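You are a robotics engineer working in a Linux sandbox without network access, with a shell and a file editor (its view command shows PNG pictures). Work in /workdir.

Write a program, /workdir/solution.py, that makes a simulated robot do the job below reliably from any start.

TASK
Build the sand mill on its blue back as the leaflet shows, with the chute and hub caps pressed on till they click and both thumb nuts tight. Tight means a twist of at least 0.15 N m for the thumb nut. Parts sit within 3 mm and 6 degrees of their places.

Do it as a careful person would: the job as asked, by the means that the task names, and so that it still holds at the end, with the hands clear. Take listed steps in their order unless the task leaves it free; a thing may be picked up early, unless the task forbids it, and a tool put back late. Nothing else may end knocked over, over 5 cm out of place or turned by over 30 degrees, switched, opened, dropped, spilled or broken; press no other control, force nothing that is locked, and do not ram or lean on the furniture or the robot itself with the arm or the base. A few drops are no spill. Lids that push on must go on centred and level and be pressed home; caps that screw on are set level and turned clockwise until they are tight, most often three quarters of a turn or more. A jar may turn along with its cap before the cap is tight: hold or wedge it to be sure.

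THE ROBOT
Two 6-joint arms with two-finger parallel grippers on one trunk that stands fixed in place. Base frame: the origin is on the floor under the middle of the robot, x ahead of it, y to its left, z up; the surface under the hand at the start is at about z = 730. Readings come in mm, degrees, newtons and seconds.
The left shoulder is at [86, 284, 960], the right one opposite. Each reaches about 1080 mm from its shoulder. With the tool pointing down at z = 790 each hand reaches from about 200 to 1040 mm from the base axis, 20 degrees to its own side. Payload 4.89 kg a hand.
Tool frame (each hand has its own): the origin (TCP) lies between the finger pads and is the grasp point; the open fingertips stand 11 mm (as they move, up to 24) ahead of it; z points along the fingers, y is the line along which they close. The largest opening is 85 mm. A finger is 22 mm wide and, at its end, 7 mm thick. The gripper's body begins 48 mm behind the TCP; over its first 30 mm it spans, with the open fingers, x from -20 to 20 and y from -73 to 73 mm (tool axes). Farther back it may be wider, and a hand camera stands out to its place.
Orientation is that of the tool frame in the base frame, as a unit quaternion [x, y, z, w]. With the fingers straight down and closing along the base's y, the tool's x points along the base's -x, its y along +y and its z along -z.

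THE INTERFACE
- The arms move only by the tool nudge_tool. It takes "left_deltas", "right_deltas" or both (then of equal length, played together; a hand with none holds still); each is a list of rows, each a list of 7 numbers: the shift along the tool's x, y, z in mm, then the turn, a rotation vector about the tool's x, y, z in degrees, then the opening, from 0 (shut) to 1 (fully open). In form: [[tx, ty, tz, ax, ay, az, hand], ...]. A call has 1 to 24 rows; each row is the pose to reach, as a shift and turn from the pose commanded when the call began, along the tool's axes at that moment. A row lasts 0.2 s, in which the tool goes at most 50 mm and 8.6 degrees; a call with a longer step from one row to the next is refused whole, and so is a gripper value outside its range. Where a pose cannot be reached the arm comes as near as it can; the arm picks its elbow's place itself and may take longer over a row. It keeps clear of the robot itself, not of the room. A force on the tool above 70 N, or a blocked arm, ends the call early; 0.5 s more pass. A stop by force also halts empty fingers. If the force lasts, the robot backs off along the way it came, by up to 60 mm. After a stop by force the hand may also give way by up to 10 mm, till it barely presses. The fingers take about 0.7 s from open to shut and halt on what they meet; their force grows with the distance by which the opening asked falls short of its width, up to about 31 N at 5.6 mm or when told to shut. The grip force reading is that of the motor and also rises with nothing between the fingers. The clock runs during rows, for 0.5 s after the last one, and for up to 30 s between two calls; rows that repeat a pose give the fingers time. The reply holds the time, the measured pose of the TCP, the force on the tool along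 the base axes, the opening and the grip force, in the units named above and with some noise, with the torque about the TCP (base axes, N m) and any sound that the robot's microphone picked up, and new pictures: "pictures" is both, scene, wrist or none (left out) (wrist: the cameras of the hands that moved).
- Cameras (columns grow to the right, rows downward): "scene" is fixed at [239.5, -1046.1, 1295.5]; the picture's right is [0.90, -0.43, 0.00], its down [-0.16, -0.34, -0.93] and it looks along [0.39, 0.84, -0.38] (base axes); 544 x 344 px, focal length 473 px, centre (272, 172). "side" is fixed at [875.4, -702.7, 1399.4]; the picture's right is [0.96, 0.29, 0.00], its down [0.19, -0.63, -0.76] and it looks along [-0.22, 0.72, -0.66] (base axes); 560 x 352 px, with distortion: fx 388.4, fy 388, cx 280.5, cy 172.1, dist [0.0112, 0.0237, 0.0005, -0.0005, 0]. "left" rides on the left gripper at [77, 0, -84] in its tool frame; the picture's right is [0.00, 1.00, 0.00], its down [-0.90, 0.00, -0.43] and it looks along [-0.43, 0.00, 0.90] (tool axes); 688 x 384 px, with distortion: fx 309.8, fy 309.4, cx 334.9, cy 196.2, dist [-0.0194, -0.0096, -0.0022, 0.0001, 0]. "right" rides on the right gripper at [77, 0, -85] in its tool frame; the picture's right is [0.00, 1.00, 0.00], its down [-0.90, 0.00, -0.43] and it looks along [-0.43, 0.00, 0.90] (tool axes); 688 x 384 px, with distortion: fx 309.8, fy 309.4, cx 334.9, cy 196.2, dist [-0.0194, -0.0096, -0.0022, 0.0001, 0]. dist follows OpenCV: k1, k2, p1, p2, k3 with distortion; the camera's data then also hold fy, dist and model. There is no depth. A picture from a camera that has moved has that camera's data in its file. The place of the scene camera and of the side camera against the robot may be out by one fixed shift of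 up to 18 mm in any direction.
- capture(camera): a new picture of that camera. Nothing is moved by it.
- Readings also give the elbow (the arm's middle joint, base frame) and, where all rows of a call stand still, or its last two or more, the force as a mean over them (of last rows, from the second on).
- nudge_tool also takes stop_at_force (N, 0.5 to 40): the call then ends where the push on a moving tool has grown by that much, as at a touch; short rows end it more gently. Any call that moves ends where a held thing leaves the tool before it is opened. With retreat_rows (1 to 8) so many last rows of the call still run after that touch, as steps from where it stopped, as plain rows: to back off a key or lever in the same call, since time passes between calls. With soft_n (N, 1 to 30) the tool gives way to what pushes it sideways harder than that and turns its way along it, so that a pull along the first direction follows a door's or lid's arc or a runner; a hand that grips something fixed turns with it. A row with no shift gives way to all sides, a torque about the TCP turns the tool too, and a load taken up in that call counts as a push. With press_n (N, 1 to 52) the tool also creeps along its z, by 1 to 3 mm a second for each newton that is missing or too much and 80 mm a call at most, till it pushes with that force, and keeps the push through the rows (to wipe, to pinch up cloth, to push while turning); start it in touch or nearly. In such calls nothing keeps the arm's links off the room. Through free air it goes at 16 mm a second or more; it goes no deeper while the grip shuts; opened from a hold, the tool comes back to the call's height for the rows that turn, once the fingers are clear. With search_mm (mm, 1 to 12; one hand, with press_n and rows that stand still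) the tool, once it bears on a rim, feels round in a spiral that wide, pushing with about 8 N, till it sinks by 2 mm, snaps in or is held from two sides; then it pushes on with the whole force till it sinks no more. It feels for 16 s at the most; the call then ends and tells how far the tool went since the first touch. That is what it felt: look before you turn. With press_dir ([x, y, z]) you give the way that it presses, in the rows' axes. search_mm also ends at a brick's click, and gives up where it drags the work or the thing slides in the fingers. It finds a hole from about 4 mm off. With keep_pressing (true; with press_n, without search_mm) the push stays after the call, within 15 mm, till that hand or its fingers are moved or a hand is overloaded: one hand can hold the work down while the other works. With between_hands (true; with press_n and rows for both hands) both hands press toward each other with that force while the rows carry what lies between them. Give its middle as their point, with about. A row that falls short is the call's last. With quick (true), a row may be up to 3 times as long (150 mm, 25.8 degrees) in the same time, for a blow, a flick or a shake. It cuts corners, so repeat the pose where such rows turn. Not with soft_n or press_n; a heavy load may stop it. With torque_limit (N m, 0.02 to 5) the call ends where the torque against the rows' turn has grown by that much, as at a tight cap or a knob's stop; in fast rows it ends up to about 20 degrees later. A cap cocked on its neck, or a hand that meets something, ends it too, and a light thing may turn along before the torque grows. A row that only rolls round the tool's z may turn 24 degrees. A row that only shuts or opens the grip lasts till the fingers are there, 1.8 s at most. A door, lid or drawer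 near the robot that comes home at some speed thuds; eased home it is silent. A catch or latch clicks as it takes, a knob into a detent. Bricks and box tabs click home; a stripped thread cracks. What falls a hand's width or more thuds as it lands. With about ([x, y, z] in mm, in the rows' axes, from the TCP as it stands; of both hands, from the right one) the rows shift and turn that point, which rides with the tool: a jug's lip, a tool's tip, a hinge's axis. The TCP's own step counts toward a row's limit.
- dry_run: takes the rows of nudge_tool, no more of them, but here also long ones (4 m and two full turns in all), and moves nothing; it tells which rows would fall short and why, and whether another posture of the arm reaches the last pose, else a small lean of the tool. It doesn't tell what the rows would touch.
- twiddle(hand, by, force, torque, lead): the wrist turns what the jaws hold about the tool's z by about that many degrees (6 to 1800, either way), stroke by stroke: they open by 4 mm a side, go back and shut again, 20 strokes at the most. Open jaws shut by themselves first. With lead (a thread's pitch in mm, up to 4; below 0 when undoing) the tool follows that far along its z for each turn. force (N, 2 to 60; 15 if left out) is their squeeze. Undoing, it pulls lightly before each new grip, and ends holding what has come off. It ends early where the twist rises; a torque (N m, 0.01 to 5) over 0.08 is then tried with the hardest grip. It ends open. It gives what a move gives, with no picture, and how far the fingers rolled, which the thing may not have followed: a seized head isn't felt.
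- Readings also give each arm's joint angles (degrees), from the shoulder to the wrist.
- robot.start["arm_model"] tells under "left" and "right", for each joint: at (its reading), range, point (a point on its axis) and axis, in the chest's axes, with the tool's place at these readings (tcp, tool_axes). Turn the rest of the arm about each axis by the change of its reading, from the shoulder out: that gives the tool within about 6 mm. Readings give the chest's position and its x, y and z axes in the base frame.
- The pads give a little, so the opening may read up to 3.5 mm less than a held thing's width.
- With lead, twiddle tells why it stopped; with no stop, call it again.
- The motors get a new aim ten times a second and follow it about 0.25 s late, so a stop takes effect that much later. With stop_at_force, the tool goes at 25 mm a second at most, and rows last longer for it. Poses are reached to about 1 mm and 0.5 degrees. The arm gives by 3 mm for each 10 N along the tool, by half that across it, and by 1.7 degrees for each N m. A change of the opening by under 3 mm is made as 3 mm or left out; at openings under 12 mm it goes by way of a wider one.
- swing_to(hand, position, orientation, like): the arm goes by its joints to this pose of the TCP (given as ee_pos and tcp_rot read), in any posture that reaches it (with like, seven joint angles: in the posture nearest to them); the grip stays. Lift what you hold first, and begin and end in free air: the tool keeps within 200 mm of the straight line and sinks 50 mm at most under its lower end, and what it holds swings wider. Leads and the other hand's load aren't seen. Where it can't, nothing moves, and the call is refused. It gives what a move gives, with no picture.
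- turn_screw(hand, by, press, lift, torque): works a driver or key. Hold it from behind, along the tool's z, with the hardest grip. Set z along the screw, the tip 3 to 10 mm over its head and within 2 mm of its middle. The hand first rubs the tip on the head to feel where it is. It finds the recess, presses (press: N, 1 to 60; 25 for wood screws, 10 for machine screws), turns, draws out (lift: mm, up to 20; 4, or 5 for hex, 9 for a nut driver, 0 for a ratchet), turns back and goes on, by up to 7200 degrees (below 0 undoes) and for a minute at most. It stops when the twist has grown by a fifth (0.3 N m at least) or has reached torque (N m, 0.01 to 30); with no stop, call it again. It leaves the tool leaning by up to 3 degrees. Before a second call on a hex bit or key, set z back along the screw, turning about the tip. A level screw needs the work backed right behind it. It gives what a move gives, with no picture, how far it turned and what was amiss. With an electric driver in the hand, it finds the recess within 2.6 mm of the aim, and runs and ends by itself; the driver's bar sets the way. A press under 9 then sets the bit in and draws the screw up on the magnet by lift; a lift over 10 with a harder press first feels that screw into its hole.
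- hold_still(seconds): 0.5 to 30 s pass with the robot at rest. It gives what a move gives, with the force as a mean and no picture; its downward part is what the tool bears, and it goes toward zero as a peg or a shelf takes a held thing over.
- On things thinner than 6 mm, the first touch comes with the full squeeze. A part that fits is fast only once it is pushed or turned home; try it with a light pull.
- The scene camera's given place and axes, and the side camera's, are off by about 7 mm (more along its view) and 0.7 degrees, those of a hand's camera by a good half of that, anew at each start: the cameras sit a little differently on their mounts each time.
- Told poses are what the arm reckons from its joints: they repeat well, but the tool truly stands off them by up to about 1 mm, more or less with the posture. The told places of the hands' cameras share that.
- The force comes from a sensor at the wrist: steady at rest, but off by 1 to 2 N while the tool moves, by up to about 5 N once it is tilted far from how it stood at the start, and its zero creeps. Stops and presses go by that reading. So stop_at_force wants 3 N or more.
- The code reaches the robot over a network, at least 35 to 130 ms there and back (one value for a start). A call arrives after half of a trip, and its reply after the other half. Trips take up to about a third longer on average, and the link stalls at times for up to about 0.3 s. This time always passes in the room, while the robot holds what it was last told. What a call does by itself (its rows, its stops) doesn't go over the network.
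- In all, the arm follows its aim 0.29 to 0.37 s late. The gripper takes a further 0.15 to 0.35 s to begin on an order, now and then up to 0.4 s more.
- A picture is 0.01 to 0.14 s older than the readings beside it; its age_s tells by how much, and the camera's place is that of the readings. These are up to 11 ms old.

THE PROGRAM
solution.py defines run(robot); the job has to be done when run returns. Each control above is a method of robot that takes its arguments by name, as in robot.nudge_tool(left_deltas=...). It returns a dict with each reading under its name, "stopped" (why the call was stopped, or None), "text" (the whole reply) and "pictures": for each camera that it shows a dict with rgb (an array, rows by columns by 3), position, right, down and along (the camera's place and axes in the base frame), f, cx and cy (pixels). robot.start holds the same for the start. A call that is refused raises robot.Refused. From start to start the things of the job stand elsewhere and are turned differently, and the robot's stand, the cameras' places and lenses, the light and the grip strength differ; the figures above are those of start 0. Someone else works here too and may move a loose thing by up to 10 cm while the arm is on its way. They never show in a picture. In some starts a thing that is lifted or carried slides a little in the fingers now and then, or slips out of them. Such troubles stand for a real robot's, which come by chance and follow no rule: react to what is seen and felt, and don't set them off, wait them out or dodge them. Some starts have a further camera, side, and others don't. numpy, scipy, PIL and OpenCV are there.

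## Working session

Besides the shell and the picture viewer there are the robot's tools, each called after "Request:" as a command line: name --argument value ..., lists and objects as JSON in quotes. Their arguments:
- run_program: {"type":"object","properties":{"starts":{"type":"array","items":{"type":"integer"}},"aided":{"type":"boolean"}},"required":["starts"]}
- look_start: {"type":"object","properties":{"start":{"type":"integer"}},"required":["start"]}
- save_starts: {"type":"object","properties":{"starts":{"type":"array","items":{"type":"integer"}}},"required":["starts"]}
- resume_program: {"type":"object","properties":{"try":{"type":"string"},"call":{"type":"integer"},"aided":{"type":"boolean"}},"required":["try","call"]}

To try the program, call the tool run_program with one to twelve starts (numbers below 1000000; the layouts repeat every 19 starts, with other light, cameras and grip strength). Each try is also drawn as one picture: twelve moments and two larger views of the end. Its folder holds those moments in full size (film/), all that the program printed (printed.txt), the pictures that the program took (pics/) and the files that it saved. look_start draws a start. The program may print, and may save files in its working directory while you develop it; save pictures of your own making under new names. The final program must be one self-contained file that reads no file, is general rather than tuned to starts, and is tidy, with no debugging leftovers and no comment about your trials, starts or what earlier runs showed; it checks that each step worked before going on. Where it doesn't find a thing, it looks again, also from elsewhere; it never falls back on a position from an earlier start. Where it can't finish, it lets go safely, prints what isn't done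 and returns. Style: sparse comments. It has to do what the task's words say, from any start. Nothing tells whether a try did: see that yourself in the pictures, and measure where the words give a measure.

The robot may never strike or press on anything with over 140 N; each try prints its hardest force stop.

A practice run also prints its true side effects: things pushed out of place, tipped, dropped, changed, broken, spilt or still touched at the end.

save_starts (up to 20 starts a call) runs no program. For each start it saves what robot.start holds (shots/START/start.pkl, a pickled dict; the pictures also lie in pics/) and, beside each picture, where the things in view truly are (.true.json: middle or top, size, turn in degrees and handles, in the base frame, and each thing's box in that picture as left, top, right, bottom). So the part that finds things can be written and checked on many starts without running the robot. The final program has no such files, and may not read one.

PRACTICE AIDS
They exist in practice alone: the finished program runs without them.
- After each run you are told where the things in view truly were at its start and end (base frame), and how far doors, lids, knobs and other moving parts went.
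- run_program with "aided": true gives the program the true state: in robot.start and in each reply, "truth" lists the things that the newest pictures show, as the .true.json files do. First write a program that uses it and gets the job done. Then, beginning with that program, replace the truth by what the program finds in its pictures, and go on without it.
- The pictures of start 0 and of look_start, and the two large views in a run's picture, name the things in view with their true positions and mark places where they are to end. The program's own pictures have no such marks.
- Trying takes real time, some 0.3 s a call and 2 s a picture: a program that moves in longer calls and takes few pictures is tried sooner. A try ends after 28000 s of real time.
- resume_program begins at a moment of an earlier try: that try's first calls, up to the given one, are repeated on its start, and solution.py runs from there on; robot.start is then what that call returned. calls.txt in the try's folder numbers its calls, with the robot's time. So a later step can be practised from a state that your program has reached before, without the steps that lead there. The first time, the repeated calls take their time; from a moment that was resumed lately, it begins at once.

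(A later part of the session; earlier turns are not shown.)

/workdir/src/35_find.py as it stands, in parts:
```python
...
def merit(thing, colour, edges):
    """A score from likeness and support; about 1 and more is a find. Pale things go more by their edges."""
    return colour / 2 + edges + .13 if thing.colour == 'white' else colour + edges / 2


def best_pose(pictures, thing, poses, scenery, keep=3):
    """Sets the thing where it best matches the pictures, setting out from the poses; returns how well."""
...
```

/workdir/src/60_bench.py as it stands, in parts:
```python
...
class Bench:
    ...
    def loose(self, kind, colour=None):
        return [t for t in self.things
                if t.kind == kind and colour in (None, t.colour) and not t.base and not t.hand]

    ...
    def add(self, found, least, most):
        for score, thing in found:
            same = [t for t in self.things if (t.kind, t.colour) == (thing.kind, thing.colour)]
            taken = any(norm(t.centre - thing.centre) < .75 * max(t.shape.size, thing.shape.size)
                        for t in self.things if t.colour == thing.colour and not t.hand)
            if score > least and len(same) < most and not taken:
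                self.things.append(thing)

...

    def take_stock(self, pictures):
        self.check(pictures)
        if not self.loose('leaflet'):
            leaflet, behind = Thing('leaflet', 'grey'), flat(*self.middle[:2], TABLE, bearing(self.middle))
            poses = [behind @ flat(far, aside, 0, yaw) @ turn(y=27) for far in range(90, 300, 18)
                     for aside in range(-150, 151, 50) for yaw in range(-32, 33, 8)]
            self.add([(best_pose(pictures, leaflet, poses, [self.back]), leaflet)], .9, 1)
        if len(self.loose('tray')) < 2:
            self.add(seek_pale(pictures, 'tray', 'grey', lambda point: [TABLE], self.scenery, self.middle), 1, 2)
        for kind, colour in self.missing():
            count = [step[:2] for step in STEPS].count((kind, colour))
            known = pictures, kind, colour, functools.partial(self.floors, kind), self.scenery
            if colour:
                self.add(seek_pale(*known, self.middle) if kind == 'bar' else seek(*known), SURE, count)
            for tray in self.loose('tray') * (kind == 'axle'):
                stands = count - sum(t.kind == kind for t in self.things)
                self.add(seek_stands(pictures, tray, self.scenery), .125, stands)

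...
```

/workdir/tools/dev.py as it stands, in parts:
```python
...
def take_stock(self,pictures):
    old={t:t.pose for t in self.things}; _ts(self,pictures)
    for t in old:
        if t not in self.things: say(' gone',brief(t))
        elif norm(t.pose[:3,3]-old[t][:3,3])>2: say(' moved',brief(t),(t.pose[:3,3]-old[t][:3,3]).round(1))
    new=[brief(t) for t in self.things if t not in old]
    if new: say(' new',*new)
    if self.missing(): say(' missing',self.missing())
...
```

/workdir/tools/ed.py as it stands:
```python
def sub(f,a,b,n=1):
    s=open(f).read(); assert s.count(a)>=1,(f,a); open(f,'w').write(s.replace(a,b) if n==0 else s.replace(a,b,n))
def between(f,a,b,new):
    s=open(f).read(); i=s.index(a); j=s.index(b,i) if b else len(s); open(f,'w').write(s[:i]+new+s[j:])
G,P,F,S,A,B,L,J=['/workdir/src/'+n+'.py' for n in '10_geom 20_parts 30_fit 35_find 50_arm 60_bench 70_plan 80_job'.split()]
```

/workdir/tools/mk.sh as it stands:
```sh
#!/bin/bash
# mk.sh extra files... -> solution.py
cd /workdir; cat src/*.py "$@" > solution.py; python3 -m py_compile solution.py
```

```bash
cd /workdir; cat > /tmp/e.py <<'E'
exec(open('/workdir/tools/ed.py').read())
sub(S,"edges + .13 if","edges + .2 if")
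sub(B,"self.add([(best_pose(pictures, leaflet, poses, [self.back]), leaflet)], .9, 1)","self.add([(best_pose(self.views, leaflet, poses, [self.back]), leaflet)], .9, 1)")
sub(B,"        if not self.loose('leaflet'):","        if not self.loose('leaflet') and pictures[0] in self.views:")
sub(B,"    def take_stock(self, pictures):\n","    def take_stock(self, pictures):\n        if not pictures:\n            return\n")
E
python3 /tmp/e.py; grep -H "STEP 10" runs/020_*/dev.txt; ls runs/020_start84/ck*; echo "DEV['resume']=('020_start84',$(grep 'STEP 10' runs/020_start84/dev.txt | head -1 | sed 's/^\[\([0-9]*\).*/\1/'))" > /tmp/r.py; cat /tmp/r.py; tools/mk.sh tools/dev.py /tmp/r.py; tail -22 runs/020_start84/calls.txt | cut -c1-100 | head -16
```

```text
runs/020_start76/dev.txt:[351 t531 r746] STEP 10 nut yellow
runs/020_start77/dev.txt:[450 t691 r1091] STEP 10 nut yellow
runs/020_start79/dev.txt:[266 t425 r605] STEP 10 nut yellow
runs/020_start81/dev.txt:[280 t467 r650] STEP 10 nut yellow
runs/020_start83/dev.txt:[292 t508 r679] STEP 10 nut yellow
runs/020_start84/dev.txt:[285 t471 r671] STEP 10 nut yellow
runs/020_start84/ck111.pkl
runs/020_start84/ck137.pkl
runs/020_start84/ck160.pkl
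runs/020_start84/ck182.pkl
runs/020_start84/ck204.pkl
runs/020_start84/ck235.pkl
runs/020_start84/ck263.pkl
runs/020_start84/ck285.pkl
runs/020_start84/ck43.pkl
runs/020_start84/ck67.pkl
runs/020_start84/ck89.pkl
DEV['resume']=('020_start84',285)
268 446.3 s capture
269 448.5 s nudge_tool
270 450.2 s nudge_tool
271 451.8 s nudge_tool
272 453.3 s nudge_tool
273 456.6 s nudge_tool
274 456.7 s capture
275 458.2 s nudge_tool
276 460.1 s nudge_tool
277 460.2 s capture
278 461.6 s nudge_tool
279 464.7 s nudge_tool
280 464.8 s capture
281 466.8 s nudge_tool
282 468.4 s nudge_tool
283 470.1 s nudge_tool
```

Request:
resume_program --try "020_start84" --call 285 --aided true

```text
start 84: the program ran to its end; ended at 1140 s after 377 calls; force stops 0; side effects: none; picture: runs/021_start84/film.png
truly, at the start (base frame, mm): sand mill back middle [900.0, 147.0, 762.0], turned 111.0 degrees; cross bar middle [868.0, -92.0, 748.0], turned -90.0 degrees; steel axle middle [773.0, 491.0, 760.0], turned -90.0 degrees; red paddle wheel middle [970.0, 321.0, 749.0], turned 87.0 degrees; steel axle middle [773.0, 441.0, 760.0], turned -90.0 degrees; yellow paddle wheel middle [946.0, 491.0, 749.0], turned -73.0 degrees; steel axle middle [773.0, 391.0, 760.0], turned -90.0 degrees; green paddle wheel middle [840.0, 405.0, 749.0], turned -146.0 degrees; sand hopper middle [949.0, -214.0, 754.0], turned -90.0 degrees; mill foot middle [878.0, -210.0, 754.0], turned -90.0 degrees; hub cap middle [843.0, 486.0, 740.0], turned -90.0 degrees; hub cap middle [912.0, 352.0, 740.0], turned 86.0 degrees; hub cap middle [822.0, 313.0, 740.0], turned -76.0 degrees; sand chute middle [815.0, -248.0, 751.0], turned -90.0 degrees; thumb nut middle [770.0, -176.0, 741.0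], turned -90.0 degrees; thumb nut middle [770.0, -236.0, 741.0], turned -90.0 degrees
truly, at the end (base frame, mm): sand mill back middle [769.0, 115.0, 762.0], turned 9.0 degrees; cross bar middle [760.0, 105.0, 782.0], turned 9.0 degrees; steel axle middle [791.0, 52.0, 761.0], turned -112.0 degrees; red paddle wheel middle [774.0, 155.0, 758.0], turned 128.0 degrees; steel axle middle [774.0, 155.0, 761.0], turned -96.0 degrees; yellow paddle wheel middle [757.0, 99.0, 758.0], turned -111.0 degrees; steel axle middle [757.0, 99.0, 761.0], turned -111.0 degrees; green paddle wheel middle [791.0, 52.0, 758.0], turned 174.0 degrees; sand hopper middle [753.0, 211.0, 755.0], turned 9.0 degrees; mill foot middle [786.0, 8.0, 755.0], turned 9.0 degrees; hub cap middle [774.0, 155.0, 788.0], turned -118.0 degrees; hub cap middle [757.0, 100.0, 788.0], turned 15.0 degrees; hub cap middle [791.0, 53.0, 788.0], turned -13.0 degrees; sand chute middle [731.0, 145.0, 752.0], turned 9.0 degrees; thumb nut middle [755.0, 5.0, 789.0], turned -94.0 degrees; thumb nut middle [724.0, 197.0, 789.0], turned -7.0 degrees
Trying again: the nut did not run down.
END 0 left; t 1140 real 2229
```

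```bash
cd /workdir; grep -v "inhand\|line_up\| held" runs/021_start84/dev.txt | cut -c1-190 | head -120
```

```text
[285 t0 r571] STEP 10 nut yellow
[285 t0 r571]  plan r nut 1.2 lean 0 head -6/78 0.4s
[285 t0 r571]  plan r nut 1.2 lean 0 head -4/78 0.1s
[285 t0 r571] inspect r nut[ 769.8 -235.9  734.    25.5] [ 769.8 -235.9  761.4   90. ]
[287 t475 r576]   fit shows p1 nut [-0.5 -0.3  0.   0.   0.   0. ] s0.66 l0.80 
[287 t475 r576]  = True
[287 t475 r576]  plan r nut 1.2 lean 0 head -4/78 0.1s
[287 t475 r576] reach_for r nut[ 769.4 -236.4  734.    25.5] [ 769.4 -236.4  761.4    0. ] 38
[290 t480 r582]   fit shows p2 nut [ 0.  -0.1  0.   0.   0.   0. ] s0.64 l0.79 
[291 t483 r584]  = True
[296 t492 r600]  fit fit_back p3 back [0.3 0.1 0.  0.  0.  0.3] s0.98/152 chute s0.74/242 hopper s0.90/295 foot s0.00/0 bar s0.83/518 axle s1.00/12 axle s0.00/0 axle s0.00/0
[302 t499 r618]  let_go at [-31.   88.6  57.1  -0.6   0.  135.4]
[304 t502 r625] confirm r nut[724.6 196.8 787.1 135.6]
[306 t504 r628]    ~true p6 thumb nut [725.0, 198.0, 795.0] yaw 20.0 tilt 0 [788.0, 803.0]
[306 t504 r628]   fit fit_back p6 back [-0.5  0.1  0.   0.   0.  -0.2] s1.00/145 chute s0.78/209 hopper s0.91/310 foot s0.00/0 bar s0.86/506 nut s0.73/131 axle s1.00/12 axle s0.00/0 axle s0.
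[306 t504 r628]   fit confirm p6 nut [-0.1 -0.1  0.1 -0.3  0.1 -0. ] s0.73 l0.77 seat error [-0.1 -0.3  0.5 -0.3  0.1 -0. ]
[306 t504 r628]  = True
[306 t504 r628] run_down nut[724.5 197.1 787.5 135.5]
[310 t516 r644]   fit fit_back p7 back [1.5 0.7 0.  0.  0.  0.7] s0.99/174 chute s0.77/221 hopper s0.81/306 foot s0.64/56 bar s0.83/808 nut s0.70/131 axle s1.00/12 axle s0.00/0 axle s0.00/0
[313 t519 r648]   fit find_nut p8 back [-0.   0.1  0.   0.   0.  -0. ] s1.00/172 chute s0.76/186 hopper s0.81/301 foot s0.59/44 bar s0.83/766 nut s0.74/130 axle s1.00/12 axle s0.00/0 axle s0
[316 t529 r691]   press 8 330 -> z813.5 j6 -165.2 F[1.5 0.9 7.1] Tz 0.03 w25.7 
[322 t544 r742]   press 8 330 -> z812.8 j6 -165.1 F[-0.2 -1.3  7.9] Tz 0.02 w25.1 
[328 t561 r792]   press 8 330 -> z812.5 j6 -165.0 F[-2.4  0.4  7.9] Tz 0.02 w25.7 
[334 t575 r834]   press 8 330 -> z813.1 j6 -165.0 F[-2.5  0.7  8. ] Tz 0.02 w26.4 
[340 t591 r895]   press 8 330 -> z813.4 j6 -164.9 F[-2.   0.7  7.9] Tz 0.0 w26.4 
[348 t612 r978]   press 8 330 -> z813.0 j6 -165.0 F[-0.7 -0.5  7.5] Tz 0.02 w26.1 
[355 t629 r1042]   press 8 330 -> z812.9 j6 -17.5 F[-0.5 -0.1  0.4] Tz -0.1 w25.1 stopped in row 6 (left hand): the torque grew by t
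[360 t634 r1056]    ~true p9 cross bar [747.0, 102.0, 782.0] yaw 1.0 tilt 0 [776.0, 788.0]
[360 t634 r1056]    ~true p9 thumb nut [724.0, 198.0, 789.0] yaw 14.0 tilt 0 [782.0, 797.0]
[360 t634 r1056]   fit fit_back p9 back [-1.  -0.   0.   0.   0.  -0.4] s0.73/367 chute s0.98/179 hopper s0.96/245 foot s0.74/152 bar s0.87/394 nut s0.71/131 axle s0.00/0 axle s0.00/0 axle s
[363 t638 r1060]   fit find_nut p10 back [-0.2  0.2  0.   0.   0.   0. ] s0.68/369 chute s0.97/154 hopper s0.99/235 foot s0.77/144 bar s0.84/358 nut s0.32/131 axle s0.00/0 axle s0.00/0 axle 
[368 t647 r1072]   press 8 330 -> z813.7 j6 158.9 F[-0.1 -0.1  0.1] Tz -0.03 w25.1 stopped in row 3 (left hand): the torque grew by t
[373 t652 r1080]    ~true p11 sand mill back [758.0, 110.0, 762.0] yaw 1.0 tilt 0 [730.0, 794.0]
[373 t652 r1080]    ~true p11 steel axle [771.0, 44.0, 761.0] yaw -119.0 tilt 0 [735.0, 787.0]
[373 t652 r1080]   fit fit_back p11 back [ 1.6 -0.1  0.   0.   0.   0.6] s0.99/177 chute s0.90/200 hopper s0.95/280 foot s0.60/35 bar s0.81/660 nut s0.66/131 axle s0.00/0 axle s0.00/0 axle s
[376 t655 r1084]   fit find_nut p12 back [0.1 0.  0.  0.  0.  0.1] s0.99/175 chute s0.90/218 hopper s0.95/275 foot s0.72/32 bar s0.79/676 nut s0.40/131 axle s0.00/0 axle s0.00/0 axle s0.00/0
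[381 t663 r1094]   press 8 330 -> z813.7 j6 159.4 F[-0.5  0.3  1.2] Tz -0.11 w25.1 stopped in row 3 (left hand): the torque grew by t
[386 t669 r1104]    ~true p13 sand mill back [765.0, 113.0, 762.0] yaw 6.0 tilt 0 [730.0, 794.0]
[386 t669 r1104]    ~true p13 cross bar [756.0, 104.0, 782.0] yaw 6.0 tilt 0 [776.0, 788.0]
[386 t669 r1104]    ~true p13 steel axle [784.0, 49.0, 761.0] yaw -114.0 tilt 0 [735.0, 787.0]
[386 t669 r1104]    ~true p13 red paddle wheel [772.0, 153.0, 758.0] yaw 125.0 tilt 0 [743.0, 773.0]
[386 t669 r1104]    ~true p13 steel axle [772.0, 152.0, 761.0] yaw -99.0 tilt 0 [735.0, 787.0]
[386 t669 r1104]    ~true p13 yellow paddle wheel [752.0, 98.0, 758.0] yaw -114.0 tilt 0 [743.0, 773.0]
[386 t669 r1104]    ~true p13 steel axle [752.0, 98.0, 761.0] yaw -114.0 tilt 0 [735.0, 787.0]
[386 t669 r1104]    ~true p13 green paddle wheel [783.0, 49.0, 758.0] yaw 171.0 tilt 0 [743.0, 773.0]
[386 t669 r1104]    ~true p13 sand hopper [754.0, 210.0, 755.0] yaw 6.0 tilt 0 [735.0, 776.0]
[386 t669 r1104]    ~true p13 mill foot [777.0, 5.0, 755.0] yaw 6.0 tilt 0 [735.0, 776.0]
[386 t669 r1104]    ~true p13 sand chute [728.0, 145.0, 752.0] yaw 6.0 tilt 0 [735.0, 769.0]
[386 t669 r1104]   fit fit_back p13 back [3.7 1.5 0.  0.  0.  2.2] s0.37/180 chute s0.81/187 hopper s0.85/322 foot s0.00/26 bar s0.24/676 nut s0.77/104 axle s0.00/0 axle s0.00/0 axle s0.00/0
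[388 t675 r1112]   fit fit_back p14 back [2.3 1.2 0.  0.  0.  2.1] s0.34/443 chute s0.75/221 hopper s0.78/272 foot s0.20/309 bar s0.36/975 nut s0.73/126 axle s0.00/0 axle s0.00/0 axle s0.00/
[388 t675 r1113]   fit fit_back p14 back [ 0.1  0.3  0.   0.   0.  -0. ] s0.91/449 chute s0.99/220 hopper s0.90/271 foot s0.84/328 bar s0.84/967 nut s0.74/132 axle s0.00/0 axle s0.00/0 axle 
[391 t683 r1121]   fit find_nut p15 back [ 1.2 -0.   0.   0.   0.   0.3] s0.99/176 chute s0.90/214 hopper s0.92/288 foot s0.42/7 bar s0.81/636 nut s0.39/132 axle s0.00/0 axle s0.00/0 axle s0
[396 t691 r1131]   press 8 330 -> z813.8 j6 160.6 F[-0.8  0.2  1.4] Tz -0.13 w25.1 stopped in row 3 (left hand): the torque grew by t
[401 t696 r1141]    ~true p16 sand mill back [771.0, 117.0, 762.0] yaw 11.0 tilt 0 [730.0, 794.0]
[401 t696 r1141]    ~true p16 cross bar [763.0, 107.0, 782.0] yaw 11.0 tilt 0 [776.0, 788.0]
[401 t696 r1141]    ~true p16 steel axle [796.0, 54.0, 761.0] yaw -109.0 tilt 0 [735.0, 787.0]
[401 t696 r1141]    ~true p16 red paddle wheel [775.0, 157.0, 758.0] yaw 130.0 tilt 0 [743.0, 773.0]
[401 t696 r1141]    ~true p16 steel axle [776.0, 156.0, 761.0] yaw -94.0 tilt 0 [735.0, 787.0]
[401 t696 r1141]    ~true p16 yellow paddle wheel [760.0, 101.0, 758.0] yaw -109.0 tilt 0 [743.0, 773.0]
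[401 t696 r1141]    ~true p16 steel axle [760.0, 100.0, 761.0] yaw -109.0 tilt 0 [735.0, 787.0]
[401 t696 r1141]    ~true p16 green paddle wheel [795.0, 55.0, 758.0] yaw 176.0 tilt 0 [743.0, 773.0]
[401 t696 r1141]    ~true p16 sand hopper [753.0, 212.0, 755.0] yaw 11.0 tilt 0 [735.0, 776.0]
[401 t696 r1141]    ~true p16 mill foot [792.0, 10.0, 755.0] yaw 11.0 tilt 0 [735.0, 776.0]
[401 t696 r1141]    ~true p16 sand chute [732.0, 145.0, 752.0] yaw 11.0 tilt 0 [735.0, 769.0]
[401 t696 r1141]   fit fit_back p16 back [5.3 1.9 0.  0.  0.  3.3] s0.43/181 chute s0.87/189 hopper s0.92/318 foot s0.00/0 bar s0.29/606 nut s0.69/112 axle s0.00/0 axle s0.00/0 axle s0.00/0
[403 t702 r1147]   fit fit_back p17 back [2.4 1.1 0.  0.  0.  1.8] s0.29/446 chute s0.70/218 hopper s0.78/262 foot s0.25/319 bar s0.38/939 nut s0.74/120 axle s0.00/0 axle s0.00/0 axle s0.00/
[403 t702 r1148]   fit fit_back p17 back [ 0.1  0.2  0.   0.   0.  -0. ] s0.95/453 chute s0.88/218 hopper s0.89/272 foot s0.84/323 bar s0.81/964 nut s0.76/131 axle s0.00/0 axle s0.00/0 axle 
[406 t711 r1155]   fit find_nut p18 back [1.1 0.  0.  0.  0.  0.3] s0.98/176 chute s0.92/216 hopper s0.89/285 foot s0.00/0 bar s0.82/612 nut s0.37/131 axle s0.00/0 axle s0.00/0 axle s0.00/0
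[411 t719 r1173]   press 8 330 -> z813.6 j6 161.9 F[0.  0.4 1.1] Tz -0.12 w25.1 stopped in row 3 (left hand): the torque grew by t
[416 t724 r1187]    ~true p19 steel axle [794.0, 53.0, 761.0] yaw -110.0 tilt 0 [735.0, 787.0]
[416 t724 r1187]    ~true p19 green paddle wheel [793.0, 54.0, 758.0] yaw 175.0 tilt 0 [743.0, 773.0]
[416 t724 r1187]    ~true p19 mill foot [790.0, 9.0, 755.0] yaw 10.0 tilt 0 [735.0, 776.0]
[416 t724 r1187]   fit fit_back p19 back [-0.9 -0.1  0.   0.   0.  -0.6] s0.99/182 chute s0.86/199 hopper s0.90/276 foot s0.75/9 bar s0.84/620 nut s0.69/131 axle s0.00/0 axle s0.00/0 axle s0
[419 t727 r1192]   fit find_nut p20 back [-0.1 -0.4  0.   0.   0.  -0.1] s0.97/180 chute s0.88/191 hopper s0.89/272 foot s0.33/5 bar s0.83/629 nut s0.45/132 axle s0.00/0 axle s0.00/0 axle s0
[424 t735 r1207]   press 8 330 -> z814.3 j6 162.5 F[ 0.6 -0.1 -0.2] Tz -0.04 w25.1 stopped in row 2 (left hand): the torque grew by t
[428 t739 r1212]    ~true p21 sand mill back [769.0, 115.0, 762.0] yaw 10.0 tilt 0 [730.0, 794.0]
[428 t739 r1212]    ~true p21 cross bar [761.0, 105.0, 782.0] yaw 10.0 tilt 0 [776.0, 788.0]
[428 t739 r1212]    ~true p21 steel axle [792.0, 52.0, 761.0] yaw -110.0 tilt 0 [735.0, 787.0]
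[428 t739 r1212]    ~true p21 red paddle wheel [774.0, 155.0, 758.0] yaw 129.0 tilt 0 [743.0, 773.0]
[428 t739 r1212]    ~true p21 yellow paddle wheel [758.0, 100.0, 758.0] yaw -110.0 tilt 0 [743.0, 773.0]
[428 t739 r1212]    ~true p21 steel axle [758.0, 99.0, 761.0] yaw -111.0 tilt 0 [735.0, 787.0]
[428 t739 r1212]    ~true p21 mill foot [788.0, 8.0, 755.0] yaw 10.0 tilt 0 [735.0, 776.0]
[428 t739 r1213]   fit fit_back p21 back [-0.9 -0.5  0.   0.   0.  -0.5] s0.99/181 chute s0.90/214 hopper s0.91/277 foot s0.67/8 bar s0.83/625 nut s0.70/132 axle s0.00/0 axle s0.00/0 axle s0
[431 t742 r1217]   fit find_nut p22 back [-0.2  0.2  0.   0.   0.   0. ] s0.98/179 chute s0.91/190 hopper s0.89/272 foot s0.08/6 bar s0.81/627 nut s0.42/132 axle s0.00/0 axle s0.00/0 axle s0
[433 t746 r1221] PRINT Trying again: the nut did not run down.
[433 t746 r1221] recover True
[436 t750 r1224] run_down nut[723.8 196.6 784.7 145.3]
[439 t752 r1228]   fit fit_back p23 back [ 0.3 -0.3  0.   0.   0.   0.1] s0.98/180 chute s0.89/199 hopper s0.91/278 foot s0.58/24 bar s0.81/642 nut s0.70/131 axle s0.00/0 axle s0.00/0 axle s
[442 t755 r1233]   fit find_nut p24 back [-0.2  0.1  0.   0.   0.  -0. ] s0.99/176 chute s0.88/203 hopper s0.90/273 foot s0.56/27 bar s0.80/638 nut s0.70/131 axle s0.00/0 axle s0.00/0 axle s
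[445 t760 r1248]   press 8 330 -> z814.5 j6 163.6 F[ 0.4 -0.1 -0.1] Tz 0.02 w25.1 stopped in row 2 (left hand): the torque grew by t
[449 t764 r1255]    ~true p25 steel axle [774.0, 154.0, 761.0] yaw -96.0 tilt 0 [735.0, 787.0]
[449 t764 r1255]    ~true p25 green paddle wheel [791.0, 52.0, 758.0] yaw 174.0 tilt 0 [743.0, 773.0]
[449 t764 r1255]    ~true p25 mill foot [786.0, 7.0, 755.0] yaw 9.0 tilt 0 [735.0, 776.0]
[449 t764 r1256]   fit fit_back p25 back [-0.9 -0.4  0.   0.   0.  -0.5] s0.99/180 chute s0.89/215 hopper s0.91/279 foot s1.00/14 bar s0.82/630 nut s0.73/118 axle s0.00/0 axle s0.00/0 axle s
[452 t767 r1261]   fit find_nut p26 back [ 0.  -0.1  0.   0.   0.   0. ] s0.98/176 chute s0.86/214 hopper s0.90/275 foot s0.67/8 bar s0.79/629 nut s0.76/118 axle s0.00/0 axle s0.00/0 axle s0
[452 t767 r1261] STEP 11 nut yellow
[452 t767 r1261]  plan r nut 0.2 lean 0 head -6/8 0.1s
[452 t767 r1261] inspect r nut[ 770.  -175.9  734.    12.8] [ 770.  -175.9  761.4   -7.1]
[457 t779 r1276]   fit shows p27 nut [-0.5 -0.3  0.   0.   0.   0. ] s0.67 l0.81 
[457 t779 r1276]  = True
[457 t779 r1276]  plan r nut 0.2 lean 0 head -6/8 0.1s
[457 t779 r1276] reach_for r nut[ 769.5 -176.3  734.    12.8] [ 769.5 -176.3  761.4  -14. ] 38
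[460 t784 r1283]   fit shows p28 nut [-0.2 -0.   0.   0.   0.   0. ] s0.68 l0.80 
[461 t786 r1286]  = True
[466 t794 r1298]  fit fit_back p29 back [-0.5  0.9  0.   0.   0.  -0.7] s0.86/463 chute s0.99/141 hopper s0.69/75 foot s0.92/183 bar s0.83/241 nut s0.74/133 axle s0.00/0 axle s0.00/0 axle s0
[472 t801 r1317]  let_go at [ -30.3 -106.5   57.6   -0.1    0.5   30.9]
[474 t805 r1322] confirm r nut[753.9   6.  787.6  39.9]
[476 t806 r1325]    ~true p32 thumb nut [755.0, 6.0, 795.0] yaw -67.0 tilt 0 [788.0, 803.0]
[476 t806 r1326]   fit fit_back p32 back [ 0.2 -0.6  0.   0.   0.   0. ] s0.92/573 chute s0.97/102 hopper s0.70/66 foot s0.93/379 bar s0.81/533 nut s0.65/131 nut s0.86/28 axle s0.00/0 axle s
[476 t806 r1326]   fit confirm p32 nut [-0.1 -0.   0.1 -0.   0.3  0. ] s0.66 l0.79 seat error [-0.1 -0.2  1.1 -0.   0.3  0. ]
[476 t806 r1326]  = True
[476 t806 r1326] run_down nut[754.4   5.2 788.7  39.9]
[478 t812 r1332]   fit fit_back p33 back [0.4 0.  0.  0.  0.  0.2] s1.00/247 chute s0.88/164 hopper s0.96/72 foot s0.82/202 bar s0.87/957 nut s0.77/132 nut s0.68/22 axle s0.00/0 axle s0.00/0
[481 t815 r1336]   fit find_nut p34 back [ 0.1 -0.2  0.   0.   0.  -0. ] s1.00/240 chute s0.86/162 hopper s0.95/63 foot s0.80/236 bar s0.87/943 nut s0.73/131 nut s0.77/13 axle s0.00/0 axle s
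[484 t823 r1365]   press 8 330 -> z812.7 j6 164.8 F[-0.4  0.8  9. ] Tz 0.05 w25.1 
[490 t838 r1416]   press 8 330 -> z812.9 j6 164.8 F[-0.4  0.2  7.5] Tz 0.04 w26.1 
[496 t852 r1449]   press 8 330 -> z812.6 j6 165.1 F[-2.5 -1.   7.7] Tz 0.03 w26.4 
[502 t868 r1504]   press 8 330 -> z812.8 j6 165.0 F[-2.  -1.   7.7] Tz 0.03 w26.4 
[508 t883 r1572]   press 8 330 -> z812.4 j6 165.1 F[-1.8 -0.3  8.3] Tz 0.04 w26.1 
[516 t903 r1695]   press 8 330 -> z812.6 j6 165.1 F[-1.8 -1.4  7.7] Tz 0.04 w25.1 
```

```bash
cd /workdir; grep -v "inhand\|line_up\| held" runs/021_start84/dev.txt | sed 's/ axle s[0-9./]*//g' | cut -c1-190 | sed -n 121,200p
```

```text
[523 t920 r1762]   press 8 330 -> z812.5 j6 21.2 F[0.  0.2 1.2] Tz -0.1 w25.1 stopped in row 7 (right hand): the torque grew by 
[528 t926 r1774]    ~true p35 thumb nut [755.0, 5.0, 789.0] yaw -72.0 tilt 0 [782.0, 797.0]
[528 t926 r1775]   fit fit_back p35 back [-0.5 -0.3  0.   0.   0.  -0.1] s0.79/377 chute s0.85/222 hopper s0.80/175 foot s0.91/312 bar s0.91/716 nut s0.80/130 nut s0.00/0
[531 t929 r1779]   fit find_nut p36 back [-0.   0.3  0.   0.   0.   0. ] s0.79/368 chute s0.85/222 hopper s0.87/138 foot s0.90/290 bar s0.89/682 nut s0.35/130 nut s0.00/0
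[536 t938 r1798]   press 8 330 -> z813.6 j6 -156.6 F[ 0.  -0.6  1.1] Tz -0.05 w25.1 stopped in row 3 (right hand): the torque grew by 
[541 t944 r1808]    ~true p37 yellow paddle wheel [756.0, 99.0, 758.0] yaw -111.0 tilt 0 [743.0, 773.0]
[541 t944 r1808]   fit fit_back p37 back [-0.2 -0.4  0.   0.   0.   0.3] s1.00/247 chute s0.90/158 hopper s0.96/92 foot s0.84/212 bar s0.90/958 nut s0.79/131 nut s0.69/75
[544 t947 r1813]   fit find_nut p38 back [ 0.1 -0.   0.   0.   0.  -0. ] s0.98/272 chute s0.93/154 hopper s0.94/80 foot s0.78/204 bar s0.90/953 nut s0.76/131 nut s0.73/49
[544 t947 r1813] tighten nut[754.8   4.7 782.   40.2]
[544 t947 r1813]  plan_hold nut[754.8   4.7 782.   40.2]
[544 t947 r1814]   = (r -105 l ([ -32.1   83.8   93.3 -102.8] [-30.2  83.8  93.3 -77.8] [-28.6  84.6  93.3 -52.8] [-30.6  87.2  92.4  37.2]))
[547 t951 r1818]   fit fit_back p39 back [-0.4 -0.2  0.   0.   0.  -0. ] s0.82/292 chute s0.00/0 hopper s0.00/0 foot s0.97/341 bar s0.87/273 nut s0.61/127 nut s0.00/0
[550 t954 r1822]   fit find_nut p40 back [-0.1  0.1  0.   0.   0.  -0.1] s0.79/310 chute s0.00/0 hopper s0.00/0 foot s0.95/339 bar s0.84/254 nut s0.64/127 nut s0.00/0
[552 t959 r1829]  hold_down l [723.2 191.9 823.3 -93.7]
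[557 t968 r1860]    press 10 0 -> z822.8 j6 -91.2 F[-1.6  0.5  8.7] Tz 0.01 w0.0 
[557 t968 r1860]   = True
[557 t968 r1860]  nip_up r 5
[558 t970 r1870]    press 5 15 -> z813.8 j6 -90.7 F[-0.7 -1.2  5.1] Tz 0.18 w26.4 
[559 t971 r1876]    press 5 7 -> z813.7 j6 -83.9 F[-0.6 -1.1  4.5] Tz 0.2 w26.4 
[560 t973 r1881]    press 5 6 -> z813.4 j6 -78.1 F[-1.2 -0.9  4.5] Tz 0.18 w26.4 
[561 t974 r1888]   = 0.21
[566 t983 r1907] tighten nut[723.7 196.2 781.3 144. ]
[566 t983 r1907]  plan_hold nut[723.7 196.2 781.3 144. ]
[566 t983 r1907]   = (l 45 r ([ -28.  -102.9   93.    47.4] [ -29.6 -102.    93.    72.4] [ -31.5 -101.8   93.    97.4] [ -30.1 -105.7   92.1  -67.6]))
[569 t991 r1916]    ~true p41 steel axle [790.0, 51.0, 761.0] yaw -112.0 tilt 0 [735.0, 787.0]
[569 t991 r1916]   fit fit_back p41 back [0.1 0.7 0.  0.  0.  0.1] s0.97/185 chute s0.88/137 hopper s0.82/314 foot s0.00/0 bar s0.84/585 nut s0.00/0 nut s0.69/131
[572 t994 r1920]   fit find_nut p42 back [-0.2 -0.1  0.   0.   0.  -0.1] s0.98/171 chute s0.82/109 hopper s0.78/304 foot s0.00/0 bar s0.82/537 nut s0.00/0 nut s0.76/131
[574 t998 r1929]  hold_down r [756.5   8.8 823.   56.5]
[579 t1008 r1970]    press 10 0 -> z822.3 j6 -36.1 F[-2.  -1.6  8.8] Tz 0.05 w0.0 
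[579 t1008 r1970]   = True
[579 t1008 r1970]  nip_up l 5
[580 t1009 r1979]    press 5 15 -> z814.2 j6 -60.1 F[-0.4 -0.1  5.4] Tz 0.18 w25.1 
[581 t1011 r1986]    press 5 9 -> z814.1 j6 -69.0 F[-1.   0.3  4.8] Tz 0.26 w25.1 
[582 t1013 r1993]    press 5 6 -> z814.0 j6 -74.8 F[ 1.1 -1.1  4.7] Tz 0.3 w25.7 
[583 t1014 r1997]   = 0.28
[588 t1023 r2017] STEP 12 cap purple
[588 t1023 r2017]  plan l cap 5.6 lean 0 head 2/-0 0.5s
[588 t1023 r2018] inspect l cap[842.8 485.7 734.   21.3] [842.8 485.7 766.3  90. ]
[590 t1028 r2025]   fit shows p43 cap [0.1 0.1 0.  0.  0.  0. ] s0.84 l0.82 
[590 t1028 r2025]  = True
[590 t1028 r2025]  plan l cap 5.6 lean 0 head 2/-0 0.3s
[590 t1028 r2025] reach_for l cap[842.9 485.8 734.   21.3] [842.9 485.8 766.3 180. ] 31
[593 t1034 r2032]   fit shows p44 cap [-0.2 -0.3  0.   0.   0.  -1.2] s0.88 l0.84 
[594 t1036 r2035]  = True
[599 t1043 r2045]  fit fit_back p45 back [0.8 0.1 0.  0.  0.  0.3] s0.99/367 chute s0.89/216 hopper s0.86/239 foot s0.98/167 bar s0.81/931 nut s0.93/133 nut s0.68/126
[606 t1053 r2070] ! heard: snap
[606 t1053 r2070]  press 14 0 -> z813.3 j6 -10.5 F[-2.7  0.9 11.9] Tz 0.01 w21.4 
[607 t1054 r2076]  let_go at [ 11.8  39.2  51.2   0.2  -0.1 -15.1]
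[609 t1058 r2082] confirm l cap[773.7 154.8 781.7  -5.8]
[611 t1060 r2086]    ~true p48 hub cap [774.0, 155.0, 788.0] yaw -118.0 tilt 0 [782.0, 794.0]
[611 t1060 r2086]   fit fit_back p48 back [-0.1  0.2  0.   0.   0.   0.2] s1.00/444 chute s0.88/204 hopper s0.86/241 foot s0.99/148 bar s0.81/751 nut s0.91/133 nut s0.75/106 cap s0.86/101
[611 t1060 r2086]   fit confirm p48 cap [-0.   0.   0.1 -0.1 -0.3 -0. ] s0.87 l0.78 seat error [ 0.3  0.1  0.5 -0.1 -0.3 -0. ]
[611 t1060 r2086]  = True
[611 t1060 r2086] STEP 13 cap purple
[611 t1060 r2086]  plan l cap 4.1 lean 0 head -75/-56 0.2s
[611 t1060 r2086]  plan l cap 3.0 lean 0 head -3/-56 0.1s
[611 t1060 r2086] inspect l cap[912.4 351.8 734.   -7.2] [912.4 351.8 764.3  -3.6]
[613 t1063 r2091]   fit shows p49 cap [-0.6 -0.6  0.   0.   0.  -1.9] s0.83 l0.83 
[613 t1063 r2091]  = True
[613 t1063 r2091]  plan l cap 3.1 lean 0 head -4/-56 0.1s
[613 t1063 r2091] reach_for l cap[911.7 351.3 734.   -9.1] [911.7 351.3 764.3 -14. ] 31
[616 t1069 r2098]   fit shows p50 cap [-0.1  0.2  0.   0.   0.   1.5] s0.96 l0.83 
[617 t1071 r2100]  = True
[622 t1078 r2113]  fit fit_back p51 back [-0.1  0.3  0.   0.   0.  -0.2] s1.00/231 chute s0.75/157 hopper s0.77/70 foot s1.00/47 bar s0.82/584 nut s0.90/81 nut s0.81/36 cap s0.87/99
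[629 t1088 r2133] ! heard: snap | stopped in row 7 (left hand): the force on the tool changed by as much as was asked; the commanded pose now lies on the row's line, as far along as the tool
[630 t1088 r2135]  let_go at [-13.9 -13.   52.    0.2  -0.5 -89.7]
[632 t1091 r2142] confirm l cap[756.3  99.5 781.6 -80.5]
[634 t1093 r2145]    ~true p55 hub cap [757.0, 99.0, 788.0] yaw 15.0 tilt 0 [782.0, 794.0]
[634 t1093 r2145]   fit fit_back p55 back [ 0.6 -0.   0.   0.   0.   0.1] s0.99/274 chute s0.85/157 hopper s0.73/44 foot s0.95/284 bar s0.80/767 nut s0.90/133 nut s0.56/32 cap s0.85/100 cap 
[634 t1093 r2145]   fit confirm p55 cap [-0.1 -0.   0.2 -0.1 -0.2  0. ] s0.81 l0.80 seat error [-0.2 -0.2  0.5 -0.1 -0.2  0. ]
[634 t1093 r2145]  = True
[634 t1093 r2145] STEP 14 cap purple
[634 t1093 r2146]  plan l cap 6.7 lean 0 head -75/6 0.6s
[634 t1093 r2146] inspect l cap[822.6 312.7 734.    7.2] [822.6 312.7 766.3  90. ]
[636 t1097 r2152]   fit shows p56 cap [-0.3  0.1  0.   0.   0.   0. ] s0.70 l0.82 
[636 t1097 r2152]  = True
[636 t1097 r2152]  plan l cap 6.7 lean 0 head -75/6 0.6s
[636 t1097 r2152] reach_for l cap[822.3 312.8 734.    7.2] [822.3 312.8 766.3  90. ] 31
[639 t1103 r2158]   fit shows p57 cap [-0.1  0.5  0.   0.   0.   0. ] s0.98 l0.87 
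[640 t1105 r2161]  = True
```

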